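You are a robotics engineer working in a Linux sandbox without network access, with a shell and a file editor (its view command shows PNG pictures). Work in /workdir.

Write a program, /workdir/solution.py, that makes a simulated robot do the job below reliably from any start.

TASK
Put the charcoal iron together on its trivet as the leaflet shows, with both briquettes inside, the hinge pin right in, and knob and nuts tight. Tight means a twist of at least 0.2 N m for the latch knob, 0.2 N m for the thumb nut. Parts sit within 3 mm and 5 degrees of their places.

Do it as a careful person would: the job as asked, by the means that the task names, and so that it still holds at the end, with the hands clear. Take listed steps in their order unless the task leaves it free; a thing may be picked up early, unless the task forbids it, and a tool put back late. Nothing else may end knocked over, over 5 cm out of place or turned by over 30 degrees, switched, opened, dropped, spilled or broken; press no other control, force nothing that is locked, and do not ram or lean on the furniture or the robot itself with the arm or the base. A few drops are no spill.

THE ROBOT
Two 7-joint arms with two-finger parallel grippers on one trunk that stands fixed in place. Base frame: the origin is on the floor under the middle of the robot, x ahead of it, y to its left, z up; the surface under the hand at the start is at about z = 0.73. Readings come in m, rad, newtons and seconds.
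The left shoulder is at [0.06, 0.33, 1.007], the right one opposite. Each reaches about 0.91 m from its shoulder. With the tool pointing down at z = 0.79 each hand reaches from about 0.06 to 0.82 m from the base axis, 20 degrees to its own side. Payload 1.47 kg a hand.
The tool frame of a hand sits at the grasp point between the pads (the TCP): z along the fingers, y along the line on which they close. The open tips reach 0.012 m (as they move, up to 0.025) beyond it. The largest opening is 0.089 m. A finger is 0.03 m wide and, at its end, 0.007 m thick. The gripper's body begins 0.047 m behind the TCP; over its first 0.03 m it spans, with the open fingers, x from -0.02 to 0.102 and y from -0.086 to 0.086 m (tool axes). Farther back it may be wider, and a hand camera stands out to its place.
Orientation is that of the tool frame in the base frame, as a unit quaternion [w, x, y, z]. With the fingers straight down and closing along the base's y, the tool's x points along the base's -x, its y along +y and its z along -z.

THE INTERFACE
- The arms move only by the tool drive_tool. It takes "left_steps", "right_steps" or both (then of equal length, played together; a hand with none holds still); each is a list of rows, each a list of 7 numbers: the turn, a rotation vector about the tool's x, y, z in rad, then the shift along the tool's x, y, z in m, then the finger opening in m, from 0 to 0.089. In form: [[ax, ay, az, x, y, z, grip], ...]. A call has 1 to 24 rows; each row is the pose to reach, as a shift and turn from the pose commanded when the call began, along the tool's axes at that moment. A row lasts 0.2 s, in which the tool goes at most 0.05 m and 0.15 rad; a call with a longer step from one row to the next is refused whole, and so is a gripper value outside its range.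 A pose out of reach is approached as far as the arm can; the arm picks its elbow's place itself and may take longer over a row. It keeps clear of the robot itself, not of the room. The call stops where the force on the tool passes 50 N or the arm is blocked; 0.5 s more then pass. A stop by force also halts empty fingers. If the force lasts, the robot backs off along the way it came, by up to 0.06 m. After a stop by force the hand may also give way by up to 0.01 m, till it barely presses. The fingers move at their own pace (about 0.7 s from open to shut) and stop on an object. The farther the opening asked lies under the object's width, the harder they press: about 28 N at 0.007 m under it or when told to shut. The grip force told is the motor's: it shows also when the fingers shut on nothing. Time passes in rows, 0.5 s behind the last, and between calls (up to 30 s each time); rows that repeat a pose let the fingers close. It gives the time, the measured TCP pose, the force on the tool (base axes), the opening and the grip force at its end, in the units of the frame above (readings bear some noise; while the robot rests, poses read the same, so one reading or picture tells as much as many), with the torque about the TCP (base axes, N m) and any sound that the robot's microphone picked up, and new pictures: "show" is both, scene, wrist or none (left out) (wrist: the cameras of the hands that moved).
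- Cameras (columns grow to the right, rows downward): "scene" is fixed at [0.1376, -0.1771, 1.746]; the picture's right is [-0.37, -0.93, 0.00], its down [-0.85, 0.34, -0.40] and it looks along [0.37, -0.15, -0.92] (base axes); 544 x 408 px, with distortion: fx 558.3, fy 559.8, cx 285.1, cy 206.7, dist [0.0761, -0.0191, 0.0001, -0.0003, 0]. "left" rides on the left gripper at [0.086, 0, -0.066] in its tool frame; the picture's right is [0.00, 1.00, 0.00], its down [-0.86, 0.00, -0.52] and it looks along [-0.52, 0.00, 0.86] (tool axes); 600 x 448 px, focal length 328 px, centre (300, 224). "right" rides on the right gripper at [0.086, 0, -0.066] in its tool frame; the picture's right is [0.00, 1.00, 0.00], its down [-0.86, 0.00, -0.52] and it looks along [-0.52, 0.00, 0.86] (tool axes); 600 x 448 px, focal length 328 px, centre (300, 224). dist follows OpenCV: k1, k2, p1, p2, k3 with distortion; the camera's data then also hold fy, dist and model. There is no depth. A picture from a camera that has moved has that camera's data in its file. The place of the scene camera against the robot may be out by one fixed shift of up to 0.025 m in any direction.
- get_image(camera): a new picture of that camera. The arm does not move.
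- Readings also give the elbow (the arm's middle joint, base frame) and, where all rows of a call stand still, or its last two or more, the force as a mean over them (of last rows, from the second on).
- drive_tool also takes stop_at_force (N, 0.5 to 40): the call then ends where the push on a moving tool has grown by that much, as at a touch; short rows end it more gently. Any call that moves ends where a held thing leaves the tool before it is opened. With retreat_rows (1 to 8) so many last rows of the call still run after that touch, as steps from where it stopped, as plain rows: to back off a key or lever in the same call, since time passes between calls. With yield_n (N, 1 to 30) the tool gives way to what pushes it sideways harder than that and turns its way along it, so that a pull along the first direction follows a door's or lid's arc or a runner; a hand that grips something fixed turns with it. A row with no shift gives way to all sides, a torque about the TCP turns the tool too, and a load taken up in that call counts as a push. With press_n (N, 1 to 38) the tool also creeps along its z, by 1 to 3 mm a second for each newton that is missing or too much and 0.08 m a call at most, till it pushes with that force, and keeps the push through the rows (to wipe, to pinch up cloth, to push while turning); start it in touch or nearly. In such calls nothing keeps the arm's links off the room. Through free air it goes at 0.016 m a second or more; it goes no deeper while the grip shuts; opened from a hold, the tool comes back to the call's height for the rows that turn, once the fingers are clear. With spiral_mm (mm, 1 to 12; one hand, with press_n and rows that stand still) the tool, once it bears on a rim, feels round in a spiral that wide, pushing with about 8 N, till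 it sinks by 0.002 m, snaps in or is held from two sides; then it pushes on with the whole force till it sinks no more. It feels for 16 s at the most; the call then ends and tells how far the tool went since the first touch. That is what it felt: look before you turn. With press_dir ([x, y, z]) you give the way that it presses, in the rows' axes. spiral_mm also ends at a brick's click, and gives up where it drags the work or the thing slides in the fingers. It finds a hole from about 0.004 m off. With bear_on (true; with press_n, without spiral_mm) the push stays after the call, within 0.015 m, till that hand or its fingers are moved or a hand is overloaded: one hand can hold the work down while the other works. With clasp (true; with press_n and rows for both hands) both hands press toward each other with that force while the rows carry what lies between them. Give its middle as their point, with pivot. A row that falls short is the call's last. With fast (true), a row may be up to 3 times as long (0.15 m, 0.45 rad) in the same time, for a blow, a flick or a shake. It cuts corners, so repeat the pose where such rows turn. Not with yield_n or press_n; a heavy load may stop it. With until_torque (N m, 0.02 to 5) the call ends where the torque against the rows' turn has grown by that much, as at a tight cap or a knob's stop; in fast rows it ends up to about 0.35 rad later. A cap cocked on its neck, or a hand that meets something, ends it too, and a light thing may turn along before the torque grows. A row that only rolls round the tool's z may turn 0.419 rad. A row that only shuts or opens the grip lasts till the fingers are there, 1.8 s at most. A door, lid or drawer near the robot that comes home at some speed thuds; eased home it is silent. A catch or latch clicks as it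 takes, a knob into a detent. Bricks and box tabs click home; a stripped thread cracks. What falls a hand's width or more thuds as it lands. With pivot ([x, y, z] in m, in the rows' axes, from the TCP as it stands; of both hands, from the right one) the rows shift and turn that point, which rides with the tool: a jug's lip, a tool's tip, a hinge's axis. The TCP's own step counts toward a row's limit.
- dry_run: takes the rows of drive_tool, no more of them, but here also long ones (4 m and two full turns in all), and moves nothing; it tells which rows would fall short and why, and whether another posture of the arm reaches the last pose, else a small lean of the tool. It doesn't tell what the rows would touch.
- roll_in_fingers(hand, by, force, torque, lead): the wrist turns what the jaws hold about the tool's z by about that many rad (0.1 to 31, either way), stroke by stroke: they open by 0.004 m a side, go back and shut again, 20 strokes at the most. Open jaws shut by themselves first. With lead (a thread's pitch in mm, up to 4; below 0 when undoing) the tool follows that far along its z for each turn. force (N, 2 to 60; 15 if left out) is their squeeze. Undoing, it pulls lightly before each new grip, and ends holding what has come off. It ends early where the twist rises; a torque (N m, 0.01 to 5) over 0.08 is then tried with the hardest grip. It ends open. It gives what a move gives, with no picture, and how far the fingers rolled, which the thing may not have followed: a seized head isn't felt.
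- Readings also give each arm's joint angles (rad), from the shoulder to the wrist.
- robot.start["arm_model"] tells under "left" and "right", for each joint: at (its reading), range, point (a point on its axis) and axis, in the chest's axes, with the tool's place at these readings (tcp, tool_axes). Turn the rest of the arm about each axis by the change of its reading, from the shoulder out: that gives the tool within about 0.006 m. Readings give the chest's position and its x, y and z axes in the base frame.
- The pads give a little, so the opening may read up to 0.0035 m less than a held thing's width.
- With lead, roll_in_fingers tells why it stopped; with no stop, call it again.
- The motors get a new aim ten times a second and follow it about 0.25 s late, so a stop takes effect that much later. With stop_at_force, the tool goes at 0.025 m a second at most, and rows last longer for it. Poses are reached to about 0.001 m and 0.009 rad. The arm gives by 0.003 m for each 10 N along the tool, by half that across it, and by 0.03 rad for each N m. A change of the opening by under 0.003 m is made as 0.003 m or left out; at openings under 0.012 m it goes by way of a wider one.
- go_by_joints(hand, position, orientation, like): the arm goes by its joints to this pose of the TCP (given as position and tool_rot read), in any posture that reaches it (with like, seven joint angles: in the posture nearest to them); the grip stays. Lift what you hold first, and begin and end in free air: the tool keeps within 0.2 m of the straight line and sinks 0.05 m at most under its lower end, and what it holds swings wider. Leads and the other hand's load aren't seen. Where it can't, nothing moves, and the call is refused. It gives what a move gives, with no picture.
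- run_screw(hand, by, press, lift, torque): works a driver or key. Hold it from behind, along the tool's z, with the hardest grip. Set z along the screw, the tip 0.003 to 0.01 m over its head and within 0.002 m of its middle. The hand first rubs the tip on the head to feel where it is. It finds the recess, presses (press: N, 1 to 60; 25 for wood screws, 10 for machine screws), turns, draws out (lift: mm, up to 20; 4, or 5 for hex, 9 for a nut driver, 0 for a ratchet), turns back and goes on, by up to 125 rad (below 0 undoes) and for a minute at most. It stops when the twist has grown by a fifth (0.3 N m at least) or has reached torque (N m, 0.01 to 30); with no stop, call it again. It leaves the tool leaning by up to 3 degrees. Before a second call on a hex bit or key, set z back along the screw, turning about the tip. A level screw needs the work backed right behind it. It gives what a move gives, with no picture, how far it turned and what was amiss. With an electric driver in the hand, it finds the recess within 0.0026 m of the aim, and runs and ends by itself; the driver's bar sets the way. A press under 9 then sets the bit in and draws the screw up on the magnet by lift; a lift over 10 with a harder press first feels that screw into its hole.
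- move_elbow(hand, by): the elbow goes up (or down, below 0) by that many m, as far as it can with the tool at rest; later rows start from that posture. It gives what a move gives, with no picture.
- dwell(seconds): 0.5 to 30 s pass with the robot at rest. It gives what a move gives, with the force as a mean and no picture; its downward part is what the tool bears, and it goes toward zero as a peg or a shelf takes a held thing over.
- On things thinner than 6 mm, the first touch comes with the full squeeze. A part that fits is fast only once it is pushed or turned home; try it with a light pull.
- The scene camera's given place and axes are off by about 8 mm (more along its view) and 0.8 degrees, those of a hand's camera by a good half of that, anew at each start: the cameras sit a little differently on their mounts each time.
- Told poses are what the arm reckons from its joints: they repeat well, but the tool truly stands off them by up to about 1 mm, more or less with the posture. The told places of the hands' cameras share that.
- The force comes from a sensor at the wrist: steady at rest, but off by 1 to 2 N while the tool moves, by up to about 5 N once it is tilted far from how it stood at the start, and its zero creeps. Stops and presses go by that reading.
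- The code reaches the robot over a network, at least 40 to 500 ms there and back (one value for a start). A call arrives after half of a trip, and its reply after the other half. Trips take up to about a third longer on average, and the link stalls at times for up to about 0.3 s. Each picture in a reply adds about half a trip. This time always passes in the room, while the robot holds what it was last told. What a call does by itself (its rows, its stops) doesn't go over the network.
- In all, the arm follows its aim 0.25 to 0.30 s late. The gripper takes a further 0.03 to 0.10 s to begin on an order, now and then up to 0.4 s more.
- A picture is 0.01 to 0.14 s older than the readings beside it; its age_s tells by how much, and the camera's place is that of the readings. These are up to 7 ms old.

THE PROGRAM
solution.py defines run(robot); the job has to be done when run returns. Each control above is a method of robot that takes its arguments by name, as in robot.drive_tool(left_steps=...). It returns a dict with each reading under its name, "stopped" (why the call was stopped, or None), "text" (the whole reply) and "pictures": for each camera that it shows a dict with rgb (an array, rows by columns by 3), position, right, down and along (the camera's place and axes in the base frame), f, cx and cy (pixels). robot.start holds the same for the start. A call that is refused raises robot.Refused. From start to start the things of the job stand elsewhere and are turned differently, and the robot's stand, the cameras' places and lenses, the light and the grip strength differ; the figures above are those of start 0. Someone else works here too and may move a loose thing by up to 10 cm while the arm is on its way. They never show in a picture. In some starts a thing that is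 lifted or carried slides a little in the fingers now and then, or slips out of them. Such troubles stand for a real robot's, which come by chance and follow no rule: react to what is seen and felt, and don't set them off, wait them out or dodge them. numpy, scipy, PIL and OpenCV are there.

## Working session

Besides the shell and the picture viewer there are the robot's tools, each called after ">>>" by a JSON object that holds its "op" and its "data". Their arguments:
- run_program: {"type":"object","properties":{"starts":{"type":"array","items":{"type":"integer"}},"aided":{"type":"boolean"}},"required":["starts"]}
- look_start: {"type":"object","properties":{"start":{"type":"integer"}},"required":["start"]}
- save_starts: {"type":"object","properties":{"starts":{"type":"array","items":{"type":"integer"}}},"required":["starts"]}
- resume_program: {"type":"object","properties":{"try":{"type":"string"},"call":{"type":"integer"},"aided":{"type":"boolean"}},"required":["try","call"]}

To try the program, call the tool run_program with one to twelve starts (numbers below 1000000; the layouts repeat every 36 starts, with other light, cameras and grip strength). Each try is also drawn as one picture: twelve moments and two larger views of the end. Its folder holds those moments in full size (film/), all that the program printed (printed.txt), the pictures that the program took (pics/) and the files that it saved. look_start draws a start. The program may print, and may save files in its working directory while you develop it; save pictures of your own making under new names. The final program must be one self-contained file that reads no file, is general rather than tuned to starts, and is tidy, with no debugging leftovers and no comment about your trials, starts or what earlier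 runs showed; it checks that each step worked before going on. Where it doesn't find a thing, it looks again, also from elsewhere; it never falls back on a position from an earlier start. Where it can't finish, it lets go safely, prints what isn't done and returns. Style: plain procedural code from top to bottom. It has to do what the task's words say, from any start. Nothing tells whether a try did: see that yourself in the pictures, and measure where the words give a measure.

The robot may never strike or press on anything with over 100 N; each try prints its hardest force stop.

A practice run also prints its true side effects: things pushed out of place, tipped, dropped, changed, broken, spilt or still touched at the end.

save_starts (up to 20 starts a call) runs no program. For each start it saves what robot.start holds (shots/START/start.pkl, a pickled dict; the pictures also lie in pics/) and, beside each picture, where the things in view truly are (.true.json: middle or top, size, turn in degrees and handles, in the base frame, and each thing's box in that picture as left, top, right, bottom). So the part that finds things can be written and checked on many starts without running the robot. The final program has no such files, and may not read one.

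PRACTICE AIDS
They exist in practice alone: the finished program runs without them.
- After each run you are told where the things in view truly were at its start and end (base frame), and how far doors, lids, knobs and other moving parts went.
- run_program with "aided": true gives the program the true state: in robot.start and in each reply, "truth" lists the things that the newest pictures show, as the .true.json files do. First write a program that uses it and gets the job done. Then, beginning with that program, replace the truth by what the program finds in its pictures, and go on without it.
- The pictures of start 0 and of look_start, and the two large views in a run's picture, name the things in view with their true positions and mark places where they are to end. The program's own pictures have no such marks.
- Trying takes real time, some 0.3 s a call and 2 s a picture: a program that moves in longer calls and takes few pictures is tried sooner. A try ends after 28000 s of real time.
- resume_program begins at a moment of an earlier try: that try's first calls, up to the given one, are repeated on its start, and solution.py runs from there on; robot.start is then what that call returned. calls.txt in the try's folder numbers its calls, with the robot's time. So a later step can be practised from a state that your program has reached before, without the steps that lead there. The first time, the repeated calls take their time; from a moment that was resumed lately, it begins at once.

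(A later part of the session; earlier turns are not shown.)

```bash
cd /workdir && cat src/1_geometry.py src/2_shapes.py src/3_vision.py
```

```text
"""Puts the charcoal iron together with the right arm and its hand camera.

Lengths are in mm and angles in degrees; a pose is a 4 x 4 matrix.
"""
import functools
import itertools

import cv2
import numpy as np
from scipy.spatial.transform import Rotation

STATE = {}
UP = np.array([0.0, 0.0, 1.0])


# ------------------------------------------------------------------ geometry

def pose_of(position=(0, 0, 0), turn=(0, 0, 0)):
    pose = np.eye(4)
    pose[:3, :3] = Rotation.from_rotvec(np.radians(turn)).as_matrix()
    pose[:3, 3] = position
    return pose


def moved(x=0.0, y=0.0, z=0.0):
    return pose_of((x, y, z))


def turned(x=0.0, y=0.0, z=0.0):
    return pose_of(turn=(x, y, z))


def inverse(pose):
    return np.linalg.inv(pose)


def apply(pose, points):
    return np.asarray(points, float) @ pose[:3, :3].T + pose[:3, 3]


def turn_of(pose):
    return np.degrees(Rotation.from_matrix(pose[:3, :3]).as_rotvec())


def length(vectors):
    return np.linalg.norm(vectors, axis=-1)


def unit(vectors):
    return vectors / (length(vectors)[..., None] + 1e-12)


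def heading(vector):
    return np.degrees(np.arctan2(vector[1], vector[0]))


def wrap(angle, period=360.0):
    return (angle + period / 2) % period - period / 2


def tilt_of(pose):
    return np.degrees(np.arccos(np.clip(pose[2, 2], -1, 1)))


# ------------------------------------------------------------------ shapes

def ring(radius, z, corners=16, x=0.0):
    angles = (np.arange(corners) + 0.5) * 2 * np.pi / corners
    return np.c_[x + radius * np.cos(angles), radius * np.sin(angles), np.full(corners, float(z))]


def lathe(profile, corners=16, x=0.0):
    return np.array([ring(radius, z, corners, x) for radius, z in profile])


def outline(stations, z):
    """A convex outline, symmetric about x, from (x, half width) pairs."""
    side = [(x, -half, z) for x, half in stations]
    return np.array(side + [(x, -y, z) for x, y, _ in side[::-1] if y], float)


def block(xs, ys, zs):
    return np.array([[(xs[0], ys[0], z), (xs[1], ys[0], z), (xs[1], ys[1], z), (xs[0], ys[1], z)] for z in zs], float)


def shape_of(lofts, spacing):
    """Edge samples and convex pieces of a thing given as stacks of rings; a lone ring is a mark on a face."""
    edges, pieces = [], []
    for rings in lofts:
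        rings = np.array(rings, float, ndmin=3)
        onward = np.roll(rings, -1, axis=1)
        axis = unit(np.cross(rings[0], onward[0]).sum(axis=0))
        sides = unit(np.cross(onward[1:] - rings[:-1], rings[1:] - onward[:-1]))
        cap = np.broadcast_to(axis, rings[:1].shape)
        faces = np.concatenate([-cap, sides, cap])
        edges.append(np.stack([rings, onward, faces[:-1], faces[1:]], axis=2).reshape(-1, 4, 3))
        edges.append(np.stack([rings[:-1], rings[1:], np.roll(sides, 1, axis=1), sides], axis=2).reshape(-1, 4, 3))
        for low, high, normals in zip(rings[:-1], rings[1:], sides):
            if (high[0] - low[0]) @ axis > 0.1:
                normals, anchors = np.vstack([normals, -axis, axis]), np.vstack([low, low[0], high[0]])
                pieces.append((np.c_[normals, -(normals * anchors).sum(axis=1)], np.vstack([low, high])))
    first, last, one, other = np.concatenate(edges).transpose(1, 0, 2)
    counts = np.round(length(last - first) / spacing + 0.3).astype(int)
    owner = np.repeat(np.arange(len(counts)), counts)
    share = np.concatenate([(np.arange(count) + 0.5) / count for count in counts if count])
    return dict(points=first[owner] + share[:, None] * (last - first)[owner], tangents=unit(last - first)[owner],
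                one=one[owner], other=other[owner], corners=[corners for _, corners in pieces],
                planes=np.vstack([planes for planes, _ in pieces]),
                starts=np.cumsum([0] + [len(planes) for planes, _ in pieces[:-1]]))


def hidden(shape, points, eye):
    """Which of the points the shape hides from the eye, all in the shape's frame."""
    normals, offsets = shape['planes'][:, :3], shape['planes'][:, 3]
    outside = points @ normals.T + offsets + 0.15
    rate = unit(eye - points) @ normals.T
    crossing = -outside / np.where(abs(rate) < 1e-9, 1e-9, rate)
    enter = np.maximum.reduceat(np.where(rate <= -1e-9, crossing, 0.0), shape['starts'], axis=1)
    leave = np.minimum.reduceat(np.where(rate > -1e-9, crossing, 1e9), shape['starts'], axis=1)
    return (np.maximum(enter, 0) < leave).any(axis=1)


def visible_edges(shape, eye):
    """Indices of the samples on outlines and creases that an eye in the shape's frame sees."""
    sight = eye - shape['points']
    one, other = (sight * shape['one']).sum(axis=1) > 0, (sight * shape['other']).sum(axis=1) > 0
    crease = (shape['one'] * shape['other']).sum(axis=1) < 0.75
    found = np.flatnonzero((one != other) | (one & crease))
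    return found[~hidden(shape, shape['points'][found], eye)]


def distance_to(shape, points):
    """Roughly how far the points lie outside the shape, in its frame."""
    outside = points @ shape['planes'][:, :3].T + shape['planes'][:, 3]
    return np.maximum.reduceat(outside, shape['starts'], axis=1).min(axis=1)


# ------------------------------------------------------------------ the parts and the hand

SOLE = [(0, 44.9), (30, 47.7), (60, 48.2), (92, 46.0), (120, 40.1), (146, 30.6), (170, 18.0), (195, 0)]
MOUTH = [(5, 40.3), (30.3, 42.7), (59.9, 43.2), (91.3, 41.0), (118.6, 35.3), (144, 26.0), (163.1, 16.0)]
GRATE = [(-74, 39.0), (-35, 41.6), (-10, 40.9), (15, 38.7), (42, 32.1), (60, 25.4), (74.4, 18.3)]
SLOTS = [(-63.7, 32.8), (-51.7, 33.8), (-39.7, 33.8), (-27.7, 33.8), (16.3, 30.8), (28.3, 27.8), (40.3, 24.8), (52.3, 20.8)]
RIM, STUD_X, STUD_TOP, HINGE_X, HINGE_Z = 72.0, 171.0, 88.5, -11.0, 75.3
ROD_XS, ROD_TOP, LID_TOP = (25.0, 125.0), 105.5, 11.0


def barrel(radius, ys, z):
    return apply(moved(HINGE_X, 0, z) @ turned(x=-90), lathe([(radius, y) for y in ys]))


def body_shape():
    """The body, with the edges of a solid block but hollow to hands and eyes."""
    fittings = [lathe([(2.85, RIM), (2.85, STUD_TOP)], 12, STUD_X), barrel(8.45, (13.4, 22), HINGE_Z), barrel(8.45, (-22, -13.4), HINGE_Z)]
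    outer, inner = outline(SOLE, RIM), outline(MOUTH + [(MOUTH[-1][0], 0)], RIM)
    tops = np.stack([outer, np.roll(outer, -1, axis=0), np.roll(inner, -1, axis=0), inner], axis=1)
    hollow = shape_of([[outline(SOLE, 0.5), outline(SOLE, 12)], *[[top * (1, 1, 12 / RIM), top] for top in tops], *fittings], 4)
    solid = shape_of([[outline(SOLE, 0.5), outer], outline(MOUTH, RIM), *fittings,
                      *[barrel(3.4, [y], HINGE_Z) for y in (-22, -13.4, 13.4, 22)]], 4)
    return dict(solid, corners=hollow['corners'], planes=hollow['planes'], starts=hollow['starts'])


def handle_section(x, scale):
    quarters = [(7.9 * a + 6.2 * np.cos(angle), 6.8 * b + 6.2 * np.sin(angle))
                for k, (a, b) in enumerate(((1, 1), (-1, 1), (-1, -1), (1, -1))) for angle in np.radians(90 * k + np.arange(0, 91, 30))]
    return [(x, scale * y, 13 + scale * z) for y, z in quarters]


FINGER = [block((-14.6, 14.6), (0, 2.15), (-37, 0)), block((-15.7, 15.7), (2.15, 7), (-37, -1)),
          block((-7.9, 7.9), (7, 13.8), (-45, -10.3))]
PAD = [block((-16, 16), (0.6, 7.4), (-37, 0.3)), block((-8, 8), (7, 14.3), (-45, -10))]
LINK = np.vstack([block((-19, 19), (3, 44), [-78]), block((-19, 19), (3, 21), [-38])])
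SHAPES = {
    'body': body_shape(),
    'grate': shape_of([[outline(GRATE, 5.4), outline(GRATE, 10.6)], block((-19, 5.7), (-2.5, 2.5), (10.6, 46.7)),
                       *[block((x - 2.6, x + 2.6), (-half, half), [z]) for x, half in SLOTS for z in (5.4, 10.6)]], 4),
    'briquette': shape_of([lathe([(18.2, 0), (19.7, 1.3), (19.7, 34.7), (18.2, 36)], 6), ring(4.9, 0, 12), ring(4.9, 36, 12)], 2.5),
    'lid': shape_of([[outline(SOLE, 6.4), outline(SOLE, 10)], [outline(MOUTH, z) * (1, 0.98, 1) for z in (0.4, 6.4)],
                     *[ring(3.25, z, 12, STUD_X) for z in (6.2, 10.2)], barrel(8.4, (-12.6, 12.6), 9.1),
                     block((59.6, 92.2), (-5.7, 5.7), (10, 29)), *[lathe([(2.8, 10), (2.8, 105)], 12, x) for x in ROD_XS]], 4),
    'pin': shape_of([apply(turned(y=90), lathe([(7.9, -18), (9.1, -17), (9.1, -1), (7.9, 0)], 6)),
                     apply(turned(y=90), lathe([(3, 0), (3, 42.5), (1.4, 47)], 12))], 1.5),
    'knob': shape_of([lathe([(13.4, 5.6), (13.4, 15)], 6), lathe([(8.9, 0), (8.9, 4)]),
                      lathe([(7.8, 16), (5.8, 20), (3.7, 22), (6.1, 25.4), (4.8, 29.3)])], 1.5),
    'pillar': shape_of([lathe([(9.5, 0), (9.5, 4.3), (6.6, 8.2), (8.2, 28), (6.6, 47.8), (9.5, 51.7), (9.5, 56)]),
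                        ring(3.25, 0, 12), ring(3.25, 56, 12)], 2),
    'handle': shape_of([[handle_section(x, scale) for x, scale in ((-66.8, 0.85), (-62.4, 1), (62.4, 1), (66.8, 0.85))],
                        *[ring(3.4, z, 12, x) for x in (-50, 50) for z in (0, 26)]], 2.5),
    'nut': shape_of([lathe([(12.9, 4), (12.9, 14)], 24), lathe([(8.5, 0), (8.5, 3)], 12), ring(3.2, 0, 12), ring(3.2, 14, 12)], 1.5),
    'board': shape_of([block((-65, 65), (-75, 75), (0, 8)), block((35.8, 45.8), (-71.4, -41), (8, 13)),
                       *[lathe([(2.3, 8), (2.3, 22)], 8, 34.5) + (0, y, 0) for y in (3.5, 55)],
                       *[ring(3.5, 8, 8, x) + (0, y, 0) for x, y in ((-57.4, 66.6), (56.6, -20.2))]], 3),
    'trivet': shape_of([[outline([(1.16 * x - 12, half + 9) for x, half in SOLE], z) for z in (-17, 4)]], 6),
    'finger': shape_of(FINGER, 2),
}
GIVEN_MOUNT = moved(86, 0, -66) @ turned(y=-31.12) @ turned(z=90)


def finger_reach(width):
    """How far the finger tips stand beyond the TCP at this opening."""
    return np.sqrt(55 ** 2 - (width / 2 - 9) ** 2) - 30


def finger_poses(width):
    return [turned(z=side) @ moved(0, width / 2, finger_reach(width)) for side in (0, 180)]


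def hand_shape(width, pieces=(*PAD, LINK)):
    """What of the hand may stand in its own camera's way."""
    return shape_of([apply(pose, rings) for pose in finger_poses(width) for rings in pieces], 8)


def middle_of(name, pose):
    return apply(pose, SHAPES[name]['points'].mean(axis=0))


# ------------------------------------------------------------------ fitting shapes to pictures

def view_of(picture, tool, width):
    """A picture with its edge strengths, in units of its grain."""
    rgb, lens = picture['rgb'], np.array([[picture['f'], 0, picture['cx'] - 0.5],
                                          [0, picture.get('fy', picture['f']), picture['cy'] - 0.5], [0, 0, 1]])
    if picture.get('dist') is not None:
        rgb = cv2.undistort(rgb, lens, np.array(picture['dist'], float))
    level = np.sqrt(rgb.astype(np.float32) + 10)
    channels = level @ np.float32([[0.33, 1.0, -0.5], [0.34, 0.0, 1.0], [0.33, -1.0, -0.5]])
    channels = np.dstack([cv2.GaussianBlur(channels[..., k], (0, 0), blur) for k, blur in enumerate((0.7, 1.1, 1.1))])
    across, down = (cv2.Scharr(channels, cv2.CV_32F, dx, 1 - dx) for dx in (1, 0))
    grain = np.maximum(np.median(np.hypot(across, down).reshape(-1, 3), axis=0), 0.6)
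    grain = np.maximum(grain, 0.8 * grain[0])
    across, down = across / grain, down / grain
    tensor = np.dstack([(across ** 2).sum(axis=2), (across * down).sum(axis=2), (down ** 2).sum(axis=2)])
    return dict(rgb=rgb, lens=lens, tensor=tensor, tool=tool, width=width, hand=hand_shape(width))


def pixels_of(view, points):
    """Where points in the camera's frame show."""
    scaled = points @ view['lens'].T
    return scaled[..., :2] / np.maximum(scaled[..., 2:], 1e-3)


def in_frame(view, pixels, border=4):
    return ((pixels > border) & (pixels < np.array(view['rgb'].shape[1::-1]) - border)).all(axis=-1)


def sighted(shape, view, pose):
    """The edge samples in sight of a shape posed in the camera's frame, with their pixels and normals."""
    found = visible_edges(shape, inverse(pose)[:3, 3])
    points = apply(pose, shape['points'][found])
    pixels = pixels_of(view, points)
    along = pixels_of(view, points + 0.1 * shape['tangents'][found] @ pose[:3, :3].T) - pixels
    keep = in_frame(view, pixels) & (points[:, 2] > 20) & (length(along) * points[:, 2] > 0.03 * view['lens'][0, 0])
    keep &= ~hidden(view['hand'], apply(STATE['mount'], points), STATE['mount'][:3, 3])
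    for other, pose in view.get('blockers', ()):
        if other is not shape:
            relative = inverse(pose) @ view['tool'] @ STATE['mount']
            keep &= ~hidden(other, apply(relative, points), relative[:3, 3])
    return found[keep], pixels[keep], unit(along[keep])[:, ::-1] * (1, -1)


def edge_profiles(view, pixels, normals, steps):
    """How much like an edge of the right direction the picture is, from 0 to 1, at steps along each normal."""
    spots = (pixels[:, None] + steps[:, None] * normals[:, None]).astype(np.float32)
    xx, xy, yy = cv2.remap(view['tensor'], spots, None, cv2.INTER_CUBIC).transpose(2, 0, 1)
    across = xx * normals[:, :1] ** 2 + 2 * xy * normals[:, :1] * normals[:, 1:] + yy * normals[:, 1:] ** 2
    strength = np.sqrt(np.maximum(across - 3 * (xx + yy - across), 0))
    return strength ** 2 / (strength ** 2 + 3 * strength + 6)


def align(pairs, placing, spread, sweeps=(1.0, 0.4), rounds=4):
    """Fit (shape, view) pairs to their pictures.

    placing(values) gives each pair's pose in its camera; spread is how far each value may be off.
    """
    spread, random = np.array(spread, float), np.random.default_rng(0)
    values = np.zeros(len(spread))
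    for stage, sweep in enumerate((*sweeps, *[0] * rounds)):
        poses = placing(values * spread)
        nudged = [placing((values + 1e-3 * step) * spread) for step in np.eye(len(spread))]
        sights, slopes = [], []
        for k, (shape, view) in enumerate(pairs):
            found, pixels, normals = sighted(shape, view, poses[k])
            sights.append((view, pixels, normals))
            slopes.append(np.stack([((pixels_of(view, apply(other[k], shape['points'][found])) - pixels) * normals).sum(axis=1)
                                    for other in nudged], axis=1) / 1e-3)
        slopes = np.vstack(slopes)
        if len(slopes) < 8:
            break
        wander = sweep * np.median(length(slopes))
        span = min(round(4 + 4 * wander), 60)
        steps = np.arange(-2 * span, 2 * span + 1) / 2
        profiles = np.vstack([edge_profiles(*sight, steps) for sight in sights if len(sight[1])]).astype(np.float32)
        if sweep:
            values = values + best_shift(profiles, slopes, values, sweep, wander, random)
            continue
        offsets, weights = nearest_edges(profiles, steps, 1.5 if stage == len(sweeps) else 1.0)
        change = np.zeros(len(spread))
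        for _ in range(4):
            trust = weights / (1 + ((offsets - slopes @ change) / 0.6) ** 2) / (1 + len(slopes) / 200)
            change = np.linalg.solve(slopes.T * trust @ slopes + 0.1 * np.eye(len(spread)), slopes.T @ (trust * offsets) - 0.1 * values)
        values = values + change
    return values * spread


def best_shift(profiles, slopes, values, sweep, wander, random):
    """The change of the values that lays the most samples on edges, by ever finer random search."""
    rows = random.permutation(len(slopes))[:300]
    profiles = 5 * profiles[rows] * (profiles[rows] >= cv2.dilate(profiles[rows], np.ones((1, 3))))
    profiles -= 0.7 * cv2.blur(profiles, (25, 1))
    best, middle = np.zeros((1, len(values))), profiles.shape[1] // 2
    for share in (1.0, 0.35, 0.12):
        smooth = cv2.GaussianBlur(profiles, (0, 0), max(0.5 * share * wander, 1.0), sigmaY=0.01)
        tries = np.vstack([best, best[random.integers(len(best), size=2500)] + share * sweep * random.normal(size=(2500, len(values)))])
        cells = np.clip(np.rint(2 * tries @ slopes[rows].T).astype(int) + middle, 0, 2 * middle)
        scores = smooth[np.arange(len(rows)), cells].mean(axis=1) - 0.002 * ((values + tries) ** 2).sum(axis=1)
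        best = tries[np.argsort(-scores)[:25]]
    return best[0]


def nearest_edges(profiles, steps, tolerance):
    before, here, after = profiles[:, :-2], profiles[:, 1:-1], profiles[:, 2:]
    peaks = np.where((here >= before) & (here > after), here, 0)
    pick = np.arange(len(profiles)), (peaks * np.exp(-0.25 * (steps[1:-1] / tolerance) ** 2)).argmax(axis=1)
    bend = np.minimum(before[pick] - 2 * here[pick] + after[pick], -1e-6)
    return steps[1:-1][pick[1]] + np.clip(0.25 * (before[pick] - after[pick]) / bend, -0.25, 0.25), peaks[pick]


def in_camera(view, pose):
    return inverse(view['tool'] @ STATE['mount']) @ pose


def fit(name, pose, views, spread, about=np.eye(4), **options):
    """Refine a part's pose in the room; spread is its doubt along and round the axes of the frame about."""
    pivot = moved(*middle_of(name, pose)) @ pose_of(turn=turn_of(about))
    cameras, rest = [in_camera(view, pivot) for view in views], inverse(pivot) @ pose
    values = align([(SHAPES[name], view) for view in views],
                   lambda values: cameras @ pose_of(values[:3], values[3:]) @ rest, spread, **options)
    return pivot @ pose_of(values[:3], values[3:]) @ rest


def support(name, pose, views):
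    """How well the pictures bear out a part's edges, in their worse half plus in their worst direction."""
    total, count = np.zeros((2, len(SHAPES[name]['points'])))
    steps, worst = np.arange(-8, 9) / 2, 0.0
    for view in views:
        found, pixels, normals = sighted(SHAPES[name], view, in_camera(view, pose))
        if len(found):
            offsets, weights = nearest_edges(edge_profiles(view, pixels, normals, steps), steps, 1.0)
            borne = weights * np.exp(-offsets ** 2)
            total[found] += borne
            count[found] += 1
            shares = np.linalg.solve(normals.T @ normals + 0.1 * np.eye(2), normals.T * borne @ normals)
            worst += len(found) * np.linalg.eigvals(shares).real.min()
    if count.sum() < 20:
        return 0.0
    borne = np.sort(np.repeat(total / np.maximum(count, 1), count.astype(int)))
    return borne[:len(borne) // 2].mean() + worst / count.sum()


def colour_suits(name, pose, views):
    """Whether brass parts look yellow against the table and the others don't, and cast ones look dark."""
    corners, seen = SHAPES[name]['corners'][0], []
    for view in views:
        points = apply(in_camera(view, pose), (corners + corners.mean(axis=0)) / 2)
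        pixels = pixels_of(view, points)
        keep = in_frame(view, pixels) & ~hidden(view['hand'], apply(STATE['mount'], points), STATE['mount'][:3, 3])
        seen += [view['rgb'][row, column] for column, row in pixels[keep].astype(int)]
    if not seen:
        return False
    _, green, blue = np.log((np.array(seen) + 5.0) / (STATE['table colour'] + 5)).T
    dark, yellow = np.median(green) < -0.2, np.median(green - blue)
    return yellow > 0.3 if name in ('knob', 'pin') else yellow < 0.55 and (dark or name not in ('pillar', 'briquette'))


def fingers_in(views):
    return [(dict(view, hand=hand_shape(view['width'], [LINK]), blockers=()), pose) for view in views for pose in finger_poses(view['width'])]


def calibrate_mount(views, things=(), sweeps=(1, 0.4, 0.15)):
    """Find where the camera truly sits on the hand, from the fingers at several openings and things seen from several sides."""
    fingers = fingers_in(views)
    pairs = [(SHAPES['finger'], view) for view, _ in fingers] + [(SHAPES[thing['name']], view) for thing in things for view in views]
    hands, first = inverse([view['tool'] for view in views]), STATE['mount']

    def placing(values):
        changes = [pose_of(six[:3], six[3:]) for six in values.reshape(-1, 6)]
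        seen = [hands @ thing['pose'] @ change for thing, change in zip(things, changes[1:])]
        return inverse(first @ changes[0]) @ np.concatenate([[pose for _, pose in fingers], *seen])

    values = align(pairs, placing, [3, 3, 4, 0.3, 0.3, 0.3] + [2, 2, 2, 0.01, 0.01, 0.5] * len(things), sweeps, rounds=8)
    STATE['mount'] = first @ pose_of(values[:3], values[3:6])
    for thing, six in zip(things, values.reshape(-1, 6)[1:]):
        thing['pose'] = thing['pose'] @ pose_of(six[:3], six[3:])


def find_mount(views):
    """Calibrate from many first guesses and keep the result that the fingers' edges bear out best."""
    results = []
    for along, aside in itertools.product((-14, -7, 0, 7, 14), ((0, 0), (7, 0), (-7, 0), (0, 7), (0, -7))):
        STATE['mount'] = GIVEN_MOUNT @ moved(*aside, along)
        calibrate_mount(views)
        results.append((sum(support('finger', view['tool'] @ pose, [view]) for view, pose in fingers_in(views)), STATE['mount']))
    STATE['mount'] = max(results, key=lambda result: result[0])[1]
```

```bash
cd /workdir && cat src/4_search.py src/5_motion.py src/6_finding.py
```

```text
# ------------------------------------------------------------------ searching the table

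def level_edges(view):
    """Each pixel's edge as if it lay level: its strength times its doubled direction in the room; and where the hand isn't."""
    xx, xy, yy = view['tensor'].transpose(2, 0, 1)
    major = (xx + yy + np.hypot(xx - yy, 2 * xy)) / 2
    strength = np.sqrt(np.maximum(major - 3 * (xx + yy - major), 0))
    angle = np.arctan2(2 * xy, xx - yy) / 2
    rows, columns = np.indices(angle.shape)
    lines = np.dstack([np.cos(angle), np.sin(angle), -columns * np.cos(angle) - rows * np.sin(angle)])
    normals = lines @ view['lens'] @ (view['tool'] @ STATE['mount'])[:2, :3].T
    doubled = 2 * np.arctan2(normals[..., 1], normals[..., 0])
    strength = strength ** 2 / (strength ** 2 + 3 * strength + 6)
    clear = np.ones(angle.shape, np.float32)
    for corners in view['hand']['corners']:
        pixels = pixels_of(view, apply(inverse(STATE['mount']), corners))
        cv2.fillConvexPoly(clear, cv2.convexHull(np.clip(pixels, -5000, 5000).astype(np.int32)), 0)
    clear = cv2.erode(clear, np.ones((9, 9), np.uint8))
    return np.dstack([strength * np.cos(doubled) * clear, strength * np.sin(doubled) * clear, clear]).astype(np.float32)


def edge_volumes(views, low, high, earlier=()):
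    """A fine and a coarse grid over the table whose levels hold the edges on which the views agree, less those of earlier views."""
    cameras = [view['lens'] @ inverse(view['tool'] @ STATE['mount'])[:3] for view in views]
    edges, pasts = [level_edges(view) for view in views], edge_volumes(earlier, low, high) if earlier else (None, None)
    return [dict(cameras=cameras, edges=[cv2.GaussianBlur(image, (0, 0), 0.5 * cell) for image in edges], past=past, levels={},
                 low=np.array(low, float), cell=cell, size=tuple(int(n) for n in (np.array(high) - low) / cell))
            for cell, past in zip((1.5, 3.0), pasts)]


def volume_level(volume, z):
    if z not in volume['levels']:
        plane = np.array([[volume['cell'], 0, volume['low'][0]], [0, volume['cell'], volume['low'][1]], [0, 0, z], [0, 0, 1]])
        total = sum(cv2.warpPerspective(edges, camera @ plane, volume['size'], flags=cv2.INTER_LINEAR | cv2.WARP_INVERSE_MAP)
                    for camera, edges in zip(volume['cameras'], volume['edges']))
        level = np.array([np.pad(total[..., k] / (total[..., 2] + 0.5), 100) for k in (0, 1)])
        if volume['past']:
            level *= 1 - np.clip((level * volume_level(volume['past'], z)).sum(axis=0) / ((level ** 2).sum(axis=0) + 1e-3), 0, 1)
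        volume['levels'][z] = level
    return volume['levels'][z]


def template_of(shape, pose):
    """The nearly level edges that show from above, with their doubled directions, weighted by how often they show."""
    weights = np.zeros(len(shape['points']))
    for eye in apply(inverse(pose) @ moved(*pose[:3, 3]), np.vstack([ring(130, 300, 6), [0, 0, 300]])):
        weights[visible_edges(shape, eye)] += 1
    tangents = shape['tangents'] @ pose[:3, :3].T
    keep = np.random.default_rng(0).permutation(np.flatnonzero((weights > 1) & (abs(tangents[:, 2]) < 0.75)))[:110]
    return apply(pose, shape['points'][keep]), 2 * heading(tangents[keep].T) + 180, weights[keep] / weights[keep].sum()


def likely_poses(volume, name, rests, count, taken):
    """The poses outside the taken outlines where the volume looks most like the part; a rest is a pose and the turns to try."""
    width, height = volume['size']
    best, which, tried = np.zeros((height, width), np.float32), np.zeros((height, width), int), []
    for rest, turns in rests:
        points, doubled, weights = template_of(SHAPES[name], rest)
        for turn in turns:
            score = np.zeros_like(best)
            cells = np.rint(apply(turned(z=turn), points)[:, :2] / volume['cell']).astype(int) + 100
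            for (i, j), z, angle, weight in zip(cells, 4 * np.rint(points[:, 2] / 4), np.radians(doubled + 2 * turn), weights):
                for part, share in zip(volume_level(volume, z), (np.cos(angle), np.sin(angle))):
                    cv2.scaleAdd(part[j:j + height, i:i + width], weight * share, score, score)
            which[score > best] = len(tried)
            best = np.maximum(best, score)
            tried.append(turned(z=turn) @ rest)
    for spots in taken:
        cv2.fillConvexPoly(best, cv2.convexHull(np.int32((spots - volume['low']) / volume['cell'])), 0)
    found = []
    for _ in range(count):
        j, i = np.unravel_index(best.argmax(), best.shape)
        found.append(moved(*(volume['low'] + volume['cell'] * np.array([i, j]))) @ tried[which[j, i]])
        cv2.circle(best, (int(i), int(j)), int(12 / volume['cell']), 0, -1)
    return found


# ------------------------------------------------------------------ moving the arm

UPPER_ARM, FOREARM, WRIST, WRIST_OFFSET = 297.6, 351.2, (0, 0, -247), 76.0
LEAST_REACH, MOST_REACH = 160.0, 645.0


class Setback(Exception):
    """A step went wrong in a way that a fresh try may mend."""


class Impasse(Exception):
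    """A step went wrong for good."""


def call(name, **arguments):
    try:
        STATE['reply'] = getattr(STATE['robot'], name)(**arguments)
    except STATE['robot'].Refused as refusal:
        raise Setback(str(refusal))
    return STATE['reply']


def tool_pose(hand='right'):
    w, x, y, z = STATE['reply'][hand + '_tool_rot']
    return pose_of(1000 * np.array(STATE['reply'][hand + '_position']), Rotation.from_quat([x, y, z, w]).as_rotvec(degrees=True))


def force():
    return np.array(STATE['reply']['right_contact_force'], float)


def twist():
    return STATE['reply']['right_ft_torque'][2]


def opening():
    return 1000 * STATE['reply']['right_grip_width']


def pointing_down(position, yaw, lean=0.0):
    """A tool pose with the camera on the side opposite to yaw; lean swings the fingers toward yaw."""
    return moved(*position) @ turned(z=yaw) @ turned(y=180 - lean)


def yaw_of(tool):
    return heading(tool[:3, 1]) - 90


def between(start, goal, share):
    pose = pose_of(turn=share * turn_of(goal @ inverse(start))) @ start
    pose[:3, 3] = start[:3, 3] + share * (goal[:3, 3] - start[:3, 3])
    return pose


def row_of(change, width):
    return [float(value) for value in (*np.radians(turn_of(change)), *change[:3, 3] / 1000, np.clip(width, 0, 89) / 1000)]


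def track(aim, anchored):
    """Keep the estimate of the commanded pose, from which all rows count, in step with the readings."""
    error = inverse(aim) @ tool_pose()
    adrift = length(error[:3, 3]) > 1.5 or length(turn_of(error)) > 0.9
    STATE['aim'] = between(aim, tool_pose(), 1.0 if STATE['reply']['stopped'] else 0.0 if anchored else 1.0 if adrift else 0.25)


def drive(poses, widths=None, anchored=False, **options):
    """Go through the poses, one row each; tells whether a stop that was asked for ended the move.

    anchored says that the fingers hold something fixed, which draws the tool off its commanded pose.
    """
    rows = list(zip(poses, widths or [STATE['width']] * len(poses)))
    for first in range(0, len(rows), 20):
        part = rows[first:first + 20]
        reply = call('drive_tool', right_steps=[row_of(inverse(STATE['aim']) @ pose, width) for pose, width in part], **options)
        STATE['width'] = part[-1][1]
        track(part[-1][0], anchored)
        if STATE['held'] and opening() < 0.5 * GRIPS[STATE['held']['name']]['width']:
            STATE['held'].update(lost=True, pose=tool_pose() @ STATE['hold'])
            STATE['held'] = None
            raise Setback('it slipped out of the fingers')
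        if reply['stopped']:
            if 'stop_at_force' in options or 'until_torque' in options:
                return True
            raise Setback(reply['stopped'])
    return False


def line(start, goal, step):
    count = int(max(length(goal[:3, 3] - start[:3, 3]) / step, length(turn_of(goal @ inverse(start))) / 8.2)) + 1
    return [between(start, goal, k / count) for k in range(1, count + 1)]


def move(goal, step=30.0, rest=1, **options):
    return drive(line(STATE['aim'], goal, step) + [goal] * rest, **options)


def shift(by, **options):
    return move(moved(*by) @ STATE['aim'], **options)


def feel(goal, limit, step=5.0):
    """Go toward the pose till something pushes back twice at one spot; returns how far short of it the tool is."""
    short = np.inf
    while move(goal, step=step, stop_at_force=limit):
        before, short = short, length(goal[:3, 3] - tool_pose()[:3, 3])
        if before - short < 0.8:
            return short
    short = length(goal[:3, 3] - tool_pose()[:3, 3])
    return short if short > 4 else 0.0


def set_grip(width):
    drive([STATE['aim']] * 3, [width] * 3)
    return opening()


def rolls(pose, angle, step=21.0):
    count = int(np.ceil(abs(angle) / step))
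    return [pose @ turned(z=angle * k / count) for k in range(1, count + 1)]


def reach_of(tool):
    """The way from the shoulder to the arm's last bend, which lies behind the hand and off its axis."""
    toward = unit(apply(inverse(tool), STATE['shoulder']) * (1, 1, 0))
    return apply(tool, WRIST + WRIST_OFFSET * toward) - STATE['shoulder']


def wrist_roll(tool):
    """Degrees by which the last joint stands off the middle of its range."""
    return wrap(yaw_of(tool) - heading(apply(tool, WRIST) - STATE['shoulder']) - 180)


def take_view():
    """A picture of the hand camera with the arm at rest."""
    drive([STATE['aim']], show='wrist')
    view = view_of(STATE['reply']['pictures']['right'], tool_pose(), opening())
    view['blockers'] = [(SHAPES[STATE['held']['name']], tool_pose() @ STATE['hold'])] if STATE['held'] else []
    return view


def begin(robot):
    shoulder = 1000 * (np.array(robot.start['chest position']) + robot.start['arm_model']['right']['point'][0])
    STATE.update(robot=robot, reply=robot.start, shoulder=shoulder, mount=GIVEN_MOUNT, width=89.0, held=None, things=[], doubted=[], bumps=[],
                 table=730.0, side=-600.0, area=None, clarity=0.8)
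    STATE['aim'] = tool_pose()


# ------------------------------------------------------------------ finding the parts

# For each kind: how many there are, the turn after which it looks the same, and the tilts in which it may also lie.
PROPPED = [(x, y, 0) for x in (-24, -12, 0, 12, 24) for y in (-18, -9, 0, 9, 18) if 0 < abs(x) / 12 + abs(y) / 9 < 3]
ON_ITS_SIDE = (0, 90, 0)
KINDS = {
    'body': (1, 360, []),
    'board': (1, 360, []),
    'lid': (1, 360, PROPPED + [(side * tilt, 0, 0) for tilt in (45, 100, 116) for side in (1, -1)]),
    'grate': (1, 360, PROPPED + [(side * tilt, 0, 0) for tilt in (45, 120, 136) for side in (1, -1)] + [(0, 150, 0), (0, -150, 0)]),
    'handle': (1, 180, [(0, 9, 0), (0, 20, 0), (20, 0, 0), (90, 0, 0)]),
    'briquette': (2, 60, [(0, 20, 0), (0, 70, 0), ON_ITS_SIDE]),
    'pillar': (2, 1, [(0, 72, 0), ON_ITS_SIDE]),
    'knob': (1, 60, [(0, 25, 0), (0, 62, 0), ON_ITS_SIDE, (0, 118, 0)]),
    'pin': (1, 360, [(0, -14, 0), (0, 14, 0)]),
    'nut': (2, 1, [(0, 25, 0), (0, 50, 0), ON_ITS_SIDE, (0, 155, 0), (0, 180, 0)]),
}
PERCHES = {'body': (12, 69), 'grate': (11,), 'lid': (LID_TOP,), 'handle': (26,)}
WORKSPACE = (180, -760), (880, 200)
TRIVET_TOP, BOARD_TOP, FOUND = 17.0, 8.0, 0.43


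def thing_named(name):
    return next(thing for thing in STATE['things'] if thing['name'] == name)


@functools.cache
def radius_of(name):
    return length(SHAPES[name]['points'] - middle_of(name, np.eye(4))).max()


def floors_for(name):
    return [STATE['table'] + rise for rise in ([TRIVET_TOP] if name == 'body' else [0] if radius_of(name) > 75 else [0, BOARD_TOP])]


def resting(name, tilt, floor):
    """The pose of a part that lies so tilted on a floor, with its middle over the origin."""
    points = apply(turned(*tilt), SHAPES[name]['points'])
    return moved(*-points.mean(axis=0)[:2], floor - min(points[:, 2].min(), 0)) @ turned(*tilt)


def shows(view, name, pose):
    return in_frame(view, pixels_of(view, middle_of(name, in_camera(view, pose))), -30)


def refined(name, pose, views, doubt=1.5):
    """Fit a part freely and as standing level on a floor; the level fit holds unless the free one is clearly better."""
    views = [view for view in views if shows(view, name, pose)]
    if not views:
        return pose, 0.0
    sway = min(120 / radius_of(name), 6) if tilt_of(pose) < 1 else 5
    pose = fit(name, pose, views, (doubt, doubt, 2, sway, sway, 1.5 * doubt + sway))
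    score = support(name, pose, views)
    middle = middle_of(name, pose)
    level = min((moved(*middle[:2]) @ turned(z=heading(pose[:3, 0])) @ resting(name, (0, 0, 0), floor) for floor in floors_for(name)),
                key=lambda level: abs(middle_of(name, level)[2] - middle[2]))
    if tilt_of(pose) < min(360 / radius_of(name), 18) and abs(middle_of(name, level)[2] - middle[2]) < 4:
        level = fit(name, level, views, (0.7, 0.7, 0.2, 0.01, 0.01, 0.5 * sway), sweeps=(0.7,))
        if support(name, level, views) > 0.85 * score:
            pose = level
    if KINDS[name][1] == 1 and 10 < tilt_of(pose) < 170:
        pose = pose @ turned(z=heading(-pose[2, :2]))
    sunken = name != 'body' and apply(pose, SHAPES[name]['points'])[:, 2].min() < STATE['table'] - 3
    return pose, score * (0.5 if sunken or not colour_suits(name, pose, views) else 1.0)


def candidates(name, views, volumes, tilt, floors, taken=()):
    count, period, _ = KINDS[name]
    volume = volumes[int(radius_of(name) > 50)]
    step = np.degrees(2 * volume['cell'] / radius_of(name))
    rests = [(resting(name, tilt, floor), np.arange(0, 360 if tilt[1] % 180 or tilt[0] else period, step)) for floor in floors]
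    fits = [refined(name, pose, views, doubt) for pose in likely_poses(volume, name, rests, count + (2 if any(tilt) else 4), taken)
            for doubt in ((1.5, 4) if volume['past'] else (1.5,))]
    return [dict(name=name, pose=pose, score=score) for pose, score in fits]


def points_of(thing):
    return apply(thing['pose'], SHAPES[thing['name']]['points'])


def overlap(one, other):
    """Whether much of one thing would lie inside the other."""
    points = apply(inverse(other['pose']), points_of(one))
    return (distance_to(SHAPES[other['name']], (2 * points + points.mean(axis=0)) / 3) < 0).mean() > 0.2


def known():
    return [thing for thing in STATE['things'] if not thing.get('lost') and thing is not STATE['held']]


def lacking(name):
    return KINDS[name][0] - sum(thing['name'] == name and not thing.get('lost') for thing in STATE['things'])


def block_views(views):
    """Let the large things hide from the views what lies behind them."""
    large = [(SHAPES[thing['name']], thing['pose']) for thing in known() if thing['name'] in ('body', 'lid')]
    return [dict(view, blockers=view['blockers'] + large) for view in views]


def count_as_lost(thing, reason):
    """Give the part up for now, and trust finds at its place less from now on."""
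    thing['lost'] = True
    STATE['doubted'].append((thing['name'], middle_of(thing['name'], thing['pose'])))
    raise Setback(reason)


def credit(thing):
    middle = middle_of(thing['name'], thing['pose'])
    return thing['score'] * 0.8 ** sum(name == thing['name'] and length(spot - middle) < 15 for name, spot in STATE['doubted'])


def adopt(found, least):
    """Add the best of the things found to those known, as far as they are lacking and there is room for them."""
    for thing in sorted(found, key=credit, reverse=True):
        if lacking(thing['name']) and credit(thing) > least * STATE['clarity'] and not any(overlap(thing, other) for other in known()):
            lost = [other for other in STATE['things'] if other.get('lost') and other['name'] == thing['name']]
            if lost:
                stayed = length(points_of(thing).mean(axis=0) - points_of(lost[0]).mean(axis=0)) < 8
                lost[0].update(thing, lost=False, tried=lost[0].get('tried', []) if stayed else [])
            else:
                STATE['things'].append(thing)


def find_lacking(views, volumes, names, any_way, floors=None):
    """Search for the lacking things of these kinds, standing upright or lying in any way, on the table or on other floors."""
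    taken = [] if floors else [points_of(thing)[:, :2] for thing in known() if thing['name'] not in ('board', 'trivet')]
    found = [thing for name in names if lacking(name) for tilt in [(0, 0, 0)] + KINDS[name][2] * any_way
             for thing in candidates(name, block_views(views), volumes, tilt, floors or floors_for(name), taken)]
    adopt(found, FOUND - 0.08 if volumes[0]['past'] else FOUND if any_way else FOUND + 0.15)


def find_anywhere(views):
    """Check the loose parts against the views, then search the table and the tops of things for those that are lacking."""
    for thing in known():
        showing = [view for view in views if shows(view, thing['name'], thing['pose'])]
        if thing['name'] in GRIPS and not thing.get('placed') and len(showing) > 2:
            pose, score = refined(thing['name'], thing['pose'], block_views(showing))
            thing.update(dict(lost=True) if score < 0.55 * thing['score'] else dict(pose=pose))
    for earlier, any_way in (((), False), (STATE['first views'], True), ((), True)):
        if any(map(lacking, GRIPS)):
            find_lacking(views, edge_volumes(views, *WORKSPACE, earlier), GRIPS, any_way)
    for thing in known():
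        if thing['name'] in PERCHES and any(map(lacking, GRIPS)):
            spots = points_of(thing)[:, :2]
            floors = [thing['pose'][2, 3] + rise for rise in PERCHES[thing['name']]]
            find_lacking(views, edge_volumes(views, spots.min(axis=0) - 50, spots.max(axis=0) + 50), GRIPS, True, floors)


def table_side(volume, beyond):
    """The y of the table's right edge: the first long line along x past the things on it."""
    lines = -volume_level(volume, STATE['table'])[0][100:-100, 100:-100].mean(axis=1)
    ys = volume['low'][1] + volume['cell'] * np.arange(len(lines))
    peaks = (lines > np.roll(lines, 1)) & (lines >= np.roll(lines, -1)) & (lines > 0.6 * lines[ys < beyond].max()) & (ys < beyond)
    return ys[peaks].max()


def find_body(views):
    STATE['table colour'] = np.median(np.vstack([view['rgb'][:280:4, ::4].reshape(-1, 3) for view in views]), axis=0)
    floors = STATE['table'] + TRIVET_TOP + np.arange(-16, 17, 8)
    adopt(candidates('body', views, edge_volumes(views, *WORKSPACE), (0, 0, 0), floors), FOUND)


def take_stock(views):
    """Learn the table and what lies on it round the iron's body."""
    body = thing_named('body')
    STATE.update(table=body['pose'][2, 3] - TRIVET_TOP, clarity=min(body['score'], 1.0))
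    STATE['things'].append(dict(name='trivet', pose=body['pose']))
    volumes = edge_volumes(views, *WORKSPACE)
    for names, any_way in ((list(KINDS)[:5], False), (GRIPS, False), (GRIPS, True)):
        find_lacking(views, volumes, names, any_way)
    STATE['area'] = cv2.convexHull(np.float32(np.vstack([points_of(thing) for thing in known()])[:, :2]))
    STATE['side'] = table_side(volumes[0], min(points_of(thing)[:, 1].mean() for thing in known()) - 8)
```

```bash
cd /workdir && cat src/7_paths.py
```

```text
# ------------------------------------------------------------------ getting about

OVERHANG, WRIST_ROOM, ELBOW_ROOM, MAP_CELL = 7.0, 66.0, 155.0, 5
HOME, USUAL_POSTURE = (420, -130, 1060), [0.5, 0.0, 0.0, 1.5, 0.0, 1.5, 0.0]


@functools.cache
def hand_hull(shut, wide):
    """The room that the hand takes while its fingers close from one opening to another."""
    tip, inner, outer = finger_reach(shut), shut / 2, wide / 2
    links = [block((-19, 19), (inner, outer + out), [tip - back]) for back, out in ((85, 42), (58, 34), (32, 16))]
    knuckle = [block((-7, 7), (inner, y), [z]) for y, z in ((50, -95), (51 + 0.45 * wide, -35 - 0.25 * wide), (outer + 26, tip - 50))]
    finger = [block((-16, 16), (inner, outer + 7), (tip - 37, tip)), block((-8, 8), (inner, outer + 14), (tip - 45, tip - 10)),
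              np.vstack(links), np.vstack(knuckle)]
    stalk = np.vstack([block((25, 50), (-9, 9), [-150]), block((74, 98), (-9, 9), [-76])])
    return shape_of([apply(turned(z=side), piece) for side in (0, 180) for piece in finger]
                    + [block((-20, 20), (-55, 55), (-77, -47)), block((-38, 38), (-55, 55), (-150, -77)),
                       lathe([(48, -290), (48, -150)], 8), block((72, 109), (-13, 13), (-92, -50)), stalk], 7)


def wall_gap(tool, hull):
    """How far the hand and the forearm keep from the wall that stands beside the table."""
    return min(apply(tool, hull['points'])[:, 1].min() + OVERHANG, apply(tool, WRIST)[1] - WRIST_ROOM) - STATE['side']


def elbow_gap(tool):
    """How far the elbow keeps from the wall when it stands in the plane of the shoulder and the tool's axis."""
    reach = reach_of(tool)
    along = np.clip((UPPER_ARM ** 2 - FOREARM ** 2 + reach @ reach) / (2 * length(reach)), -UPPER_ARM, UPPER_ARM)
    lift = np.cross(unit(reach), np.cross(unit(reach), tool[:3, 2]))
    elbow = STATE['shoulder'] + along * unit(reach) + np.sqrt(UPPER_ARM ** 2 - along ** 2) * unit(lift)
    return elbow[1] - ELBOW_ROOM - STATE['side'] if lift[2] > 0.25 else -np.inf


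def crowding(pose, shape, ignored=()):
    """A cost for how near a shape comes to the things known; endless where it would touch one."""
    points, cost = apply(pose, shape['points']), 0.0
    for thing in known():
        beyond = length(points - middle_of(thing['name'], thing['pose'])) - radius_of(thing['name'])
        if beyond.min() < 50 and all(thing is not other for other in ignored):
            near = apply(inverse(thing['pose']), points[beyond < max(beyond.min(), 0) + 8])
            gaps = np.array([distance_to(SHAPES[thing['name']], near).min(), distance_to(shape, apply(inverse(pose), points_of(thing))).min()])
            if gaps.min() < 1:
                return np.inf
            cost += (np.maximum(7 - gaps, 0) ** 2).sum() / 20
    return cost


def astray(point):
    """How far a point lies outside the area over which the parts were spread; below 0 inside it."""
    return -cv2.pointPolygonTest(STATE['area'], tuple(point[:2]), True)


def strain(tool, hull):
    """A cost for an awkward tool pose, endless where it can't be taken; the camera should stay over ground that is known."""
    reach, roll, tilt, elbow = length(reach_of(tool)), abs(wrist_roll(tool)), 180 - tilt_of(tool), elbow_gap(tool)
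    if not LEAST_REACH < reach < MOST_REACH or roll > 158 or tilt > 63 or elbow < 0:
        return np.inf
    if wall_gap(tool, hull) < 0 or apply(tool, hull['points'])[:, 2].min() < STATE['table'] + 1:
        return np.inf
    nearly = np.maximum([(reach - MOST_REACH + 21) / 8, (LEAST_REACH + 40 - reach) / 20, (40 - elbow) / 20], 0)
    return nearly.sum() + 0.015 * max(astray(apply(tool, (102, 0, -66))), 0) + (roll / 130) ** 4 + 0.02 * tilt


def cheapest(options, further):
    """Of (cost, option) pairs, the option that is cheapest once its further cost is added; None if none will do."""
    least, best = np.inf, None
    for cost, option in sorted(options, key=lambda pair: pair[0]):
        if cost >= least:
            break
        cost += further(option)
        if cost < least:
            least, best = cost, option
    return best


def within_bounds(tool, margin=0.0):
    """The pose, shifted as far as the arm's reach and the wall demand."""
    inward = unit((STATE['shoulder'] - tool[:3, 3]) * (1, 1, 0))
    for _ in range(200):
        reach = length(reach_of(tool))
        if LEAST_REACH <= reach <= MOST_REACH:
            break
        tool = moved(*inward * np.sign(reach - LEAST_REACH)) @ tool
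    return moved(y=max(margin - wall_gap(tool, hand_hull(0, round(max(opening(), STATE['width'])))), 0)) @ tool


def ground():
    """A map of the height to keep: clear of the things known, and of any loose part wherever it may stand."""
    low, high = np.array(WORKSPACE)
    floor = STATE['table'] + (ROD_TOP if loose('lid') or lacking('lid') else 80)
    heights = np.full((high - low)[::-1] // MAP_CELL, floor, np.float32)
    pieces = [apply(thing['pose'], corners) for thing in STATE['things'] if thing is not STATE['held'] for corners in SHAPES[thing['name']]['corners']]
    for corners in sorted(pieces, key=lambda corners: corners[:, 2].max()):
        cv2.fillConvexPoly(heights, cv2.convexHull(np.int32((corners[:, :2] - low) / MAP_CELL)), float(max(corners[:, 2].max(), floor)))
    return cv2.dilate(heights, cv2.getStructuringElement(cv2.MORPH_ELLIPSE, (11, 11))) + 15


def least_height(tool, heights):
    """The lowest z at which the hand and what it holds pass over the map."""
    points = hand_hull(0, round(max(opening(), STATE['width'])))['points']
    if STATE['held']:
        points = np.vstack([points, apply(STATE['hold'], SHAPES[STATE['held']['name']]['points'])])
    points = apply(tool, points)
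    columns, rows = np.clip((points[:, :2] - WORKSPACE[0]) // MAP_CELL, 0, np.array(heights.shape[::-1]) - 1).astype(int).T
    return tool[2, 3] + (heights[rows, columns] - points[:, 2]).max()


def aloft(tool):
    return moved(z=max(least_height(tool, ground()) - tool[2, 3], 0)) @ tool


def sweep(start, goal):
    """Poses on a straight line along which the wrist rolls the way that its range allows."""
    swing = wrap(heading(apply(goal, WRIST) - STATE['shoulder']) - heading(apply(start, WRIST) - STATE['shoulder']))
    swing += wrist_roll(goal) - wrist_roll(start)
    unswung = moved(*goal[:3, 3]) @ turned(z=-swing) @ pose_of(turn=turn_of(goal))
    angle = abs(swing) + length(turn_of(unswung @ inverse(start)))
    shares = np.linspace(0, 1, int(max(length(goal[:3, 3] - start[:3, 3]) / 22, angle / 8)) + 2)
    poses = [between(start, unswung, share) for share in shares]
    for share, pose in zip(shares, poses):
        pose[:3, :3] = turned(z=swing * share)[:3, :3] @ pose[:3, :3]
    return [within_bounds(pose, 6) for pose in poses]


def elbow_swing():
    """How far the elbow stands out to the right of the upright plane through shoulder and wrist."""
    outward = unit(np.cross(apply(tool_pose(), WRIST) - STATE['shoulder'], UP))
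    return (1000 * np.array(STATE['reply']['right_elbow']) - STATE['shoulder']) @ outward


def mind_elbow():
    """Lift the elbow if it has swung out near the wall; returns how many rows it is safe to go."""
    def room():
        return 1000 * STATE['reply']['right_elbow'][1] - STATE['side'] - ELBOW_ROOM

    if elbow_swing() > (40 if room() < 40 else 100):
        call('move_elbow', hand='right', by=0.2)
        track(STATE['aim'], False)
    return int(np.clip(room() / 16, 2, 20 if tilt_of(tool_pose()) > 145 else 5))


def wrist_flipped():
    """Whether the wrist has turned over, as it may after the tool has lain in line with the forearm."""
    return abs(STATE['reply']['right_joint angles'][4]) > 1.75 and tilt_of(tool_pose()) > 145


def restore_posture():
    """Take the arm back to its usual posture, high up and far from the wall."""
    shift((HOME[2] - STATE['aim'][2, 3]) * UP)
    shift(HOME - STATE['aim'][:3, 3])
    call('go_by_joints', hand='right', position=[value / 1000 for value in HOME], orientation=[0.0, 1.0, 0.0, 0.0], like=USUAL_POSTURE)
    STATE['aim'] = tool_pose()


def way_over(goal, width):
    """Rows that rise over what stands between and end above the pose; the fingers take the opening once they have risen."""
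    before, STATE['width'] = STATE['width'], width
    poses, heights = sweep(STATE['aim'], goal), ground()
    least = [least_height(pose, heights) for pose in poses]
    zs = [max(pose[2, 3], *least[max(k - 1, 0):k + 2]) for k, pose in enumerate(poses)]
    way = [moved(z=min(max(zs[:k + 1]), max(zs[k:])) - pose[2, 3]) @ pose for k, pose in enumerate(poses)]
    STATE['width'] = before
    return ([(pose, before) for pose in line(STATE['aim'], way[0], 30)]
            + [(within_bounds(pose, 6), width) for start, end in zip(way, way[1:]) for pose in line(start, end, 30)])


def travel(goal, width=None):
    """Go to the pose over the top of everything, then come down to it ready to stop at a touch."""
    width = STATE['width'] if width is None else width
    rows, restored = way_over(goal, width), False
    while rows:
        count = mind_elbow()
        part, rows = [(pose, rows[0][1]) for pose in line(STATE['aim'], rows[0][0], 45)] + rows[1:count], rows[count:]
        drive(*zip(*part))
        if wrist_flipped() and not restored:
            restore_posture()
            rows, restored = way_over(goal, width), True
    goal = within_bounds(goal, 6)
    if STATE['aim'][2, 3] > goal[2, 3] + 1 and feel(goal, 7):
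        STATE['bumps'].append(goal[:2, 3])
        shift(30 * UP)
        raise Setback('the hand met something on its way down')


def park_left_arm():
    change = inverse(tool_pose('left')) @ moved(350, 350, 1100) @ pose_of(turn=turn_of(tool_pose('left')))
    call('drive_tool', left_steps=[row_of(between(np.eye(4), change, k / 16), 89) for k in range(1, 17)])


def look_from(pose, width):
    """A picture from the pose, or from as near to it as the hand gets."""
    try:
        travel(pose, width)
    except Setback as setback:
        print(f'looking round: {setback}')
    return take_view()


def scan(xs, ys):
    """Pictures from over a grid of places, at changing finger openings; straight down where that doesn't fold the arm."""
    views = []
    for row, y in enumerate(ys):
        for x in xs[::(-1) ** row]:
            pose = pointing_down((x, y, STATE['table'] + 240), 180, -min((x - 300) / 4, 31))
            views.append(look_from(pose, (89, 60, 30)[len(views) % 3]))
    return views


def survey():
    """Calibrate the camera and find the iron's body and the parts round it."""
    park_left_arm()
    views = scan((360, 460, 600), (-460, -290, -120, 50))
    find_mount(views)
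    find_body(views)
    if lacking('body'):
        views += scan((390, 530), (-30, -200, -380))
        find_body(views)
    if lacking('body'):
        raise Setback("the iron's body isn't to be seen")
    near = [look_from(pointing_down(apply(thing_named('body')['pose'], (88, 0, 183)), yaw), 40) for yaw in (270, 180, 90)]
    calibrate_mount(views + near, known(), sweeps=())
    take_stock(views)
    STATE['first views'] = views
    if any(map(lacking, GRIPS)):
        search()


def search():
    """Look for the lacking parts round where they were last, then over the whole table from two other grids."""
    x, y, _ = middle_of('body', thing_named('body')['pose'])
    grids = [(x + np.array([-120, -10, 110]) + dx, y + np.array([-220, -70, 80, 230]) + dy) for dx, dy in ((0, 0), (-45, 70))]
    for thing in [thing for thing in STATE['things'] if thing.get('lost')][:1]:
        grids.insert(0, (thing['pose'][0, 3] + np.array([-100, 10]), thing['pose'][1, 3] + np.array([-80, 0, 80])))
    views = []
    for xs, ys in grids:
        views = views[-6:] + scan(fitted_into(xs, 350, x + 130), fitted_into(ys, STATE['side'] + 110, y + 300))
        find_anywhere(views)
        if not any(map(lacking, GRIPS)):
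            return


def fitted_into(values, low, high):
    return np.linspace(min(max(values[0], low), high - 80), max(min(values[-1], high), low + 80), len(values))


def loose(name):
    return [thing for thing in known() if thing['name'] == name and not thing.get('placed')]
```

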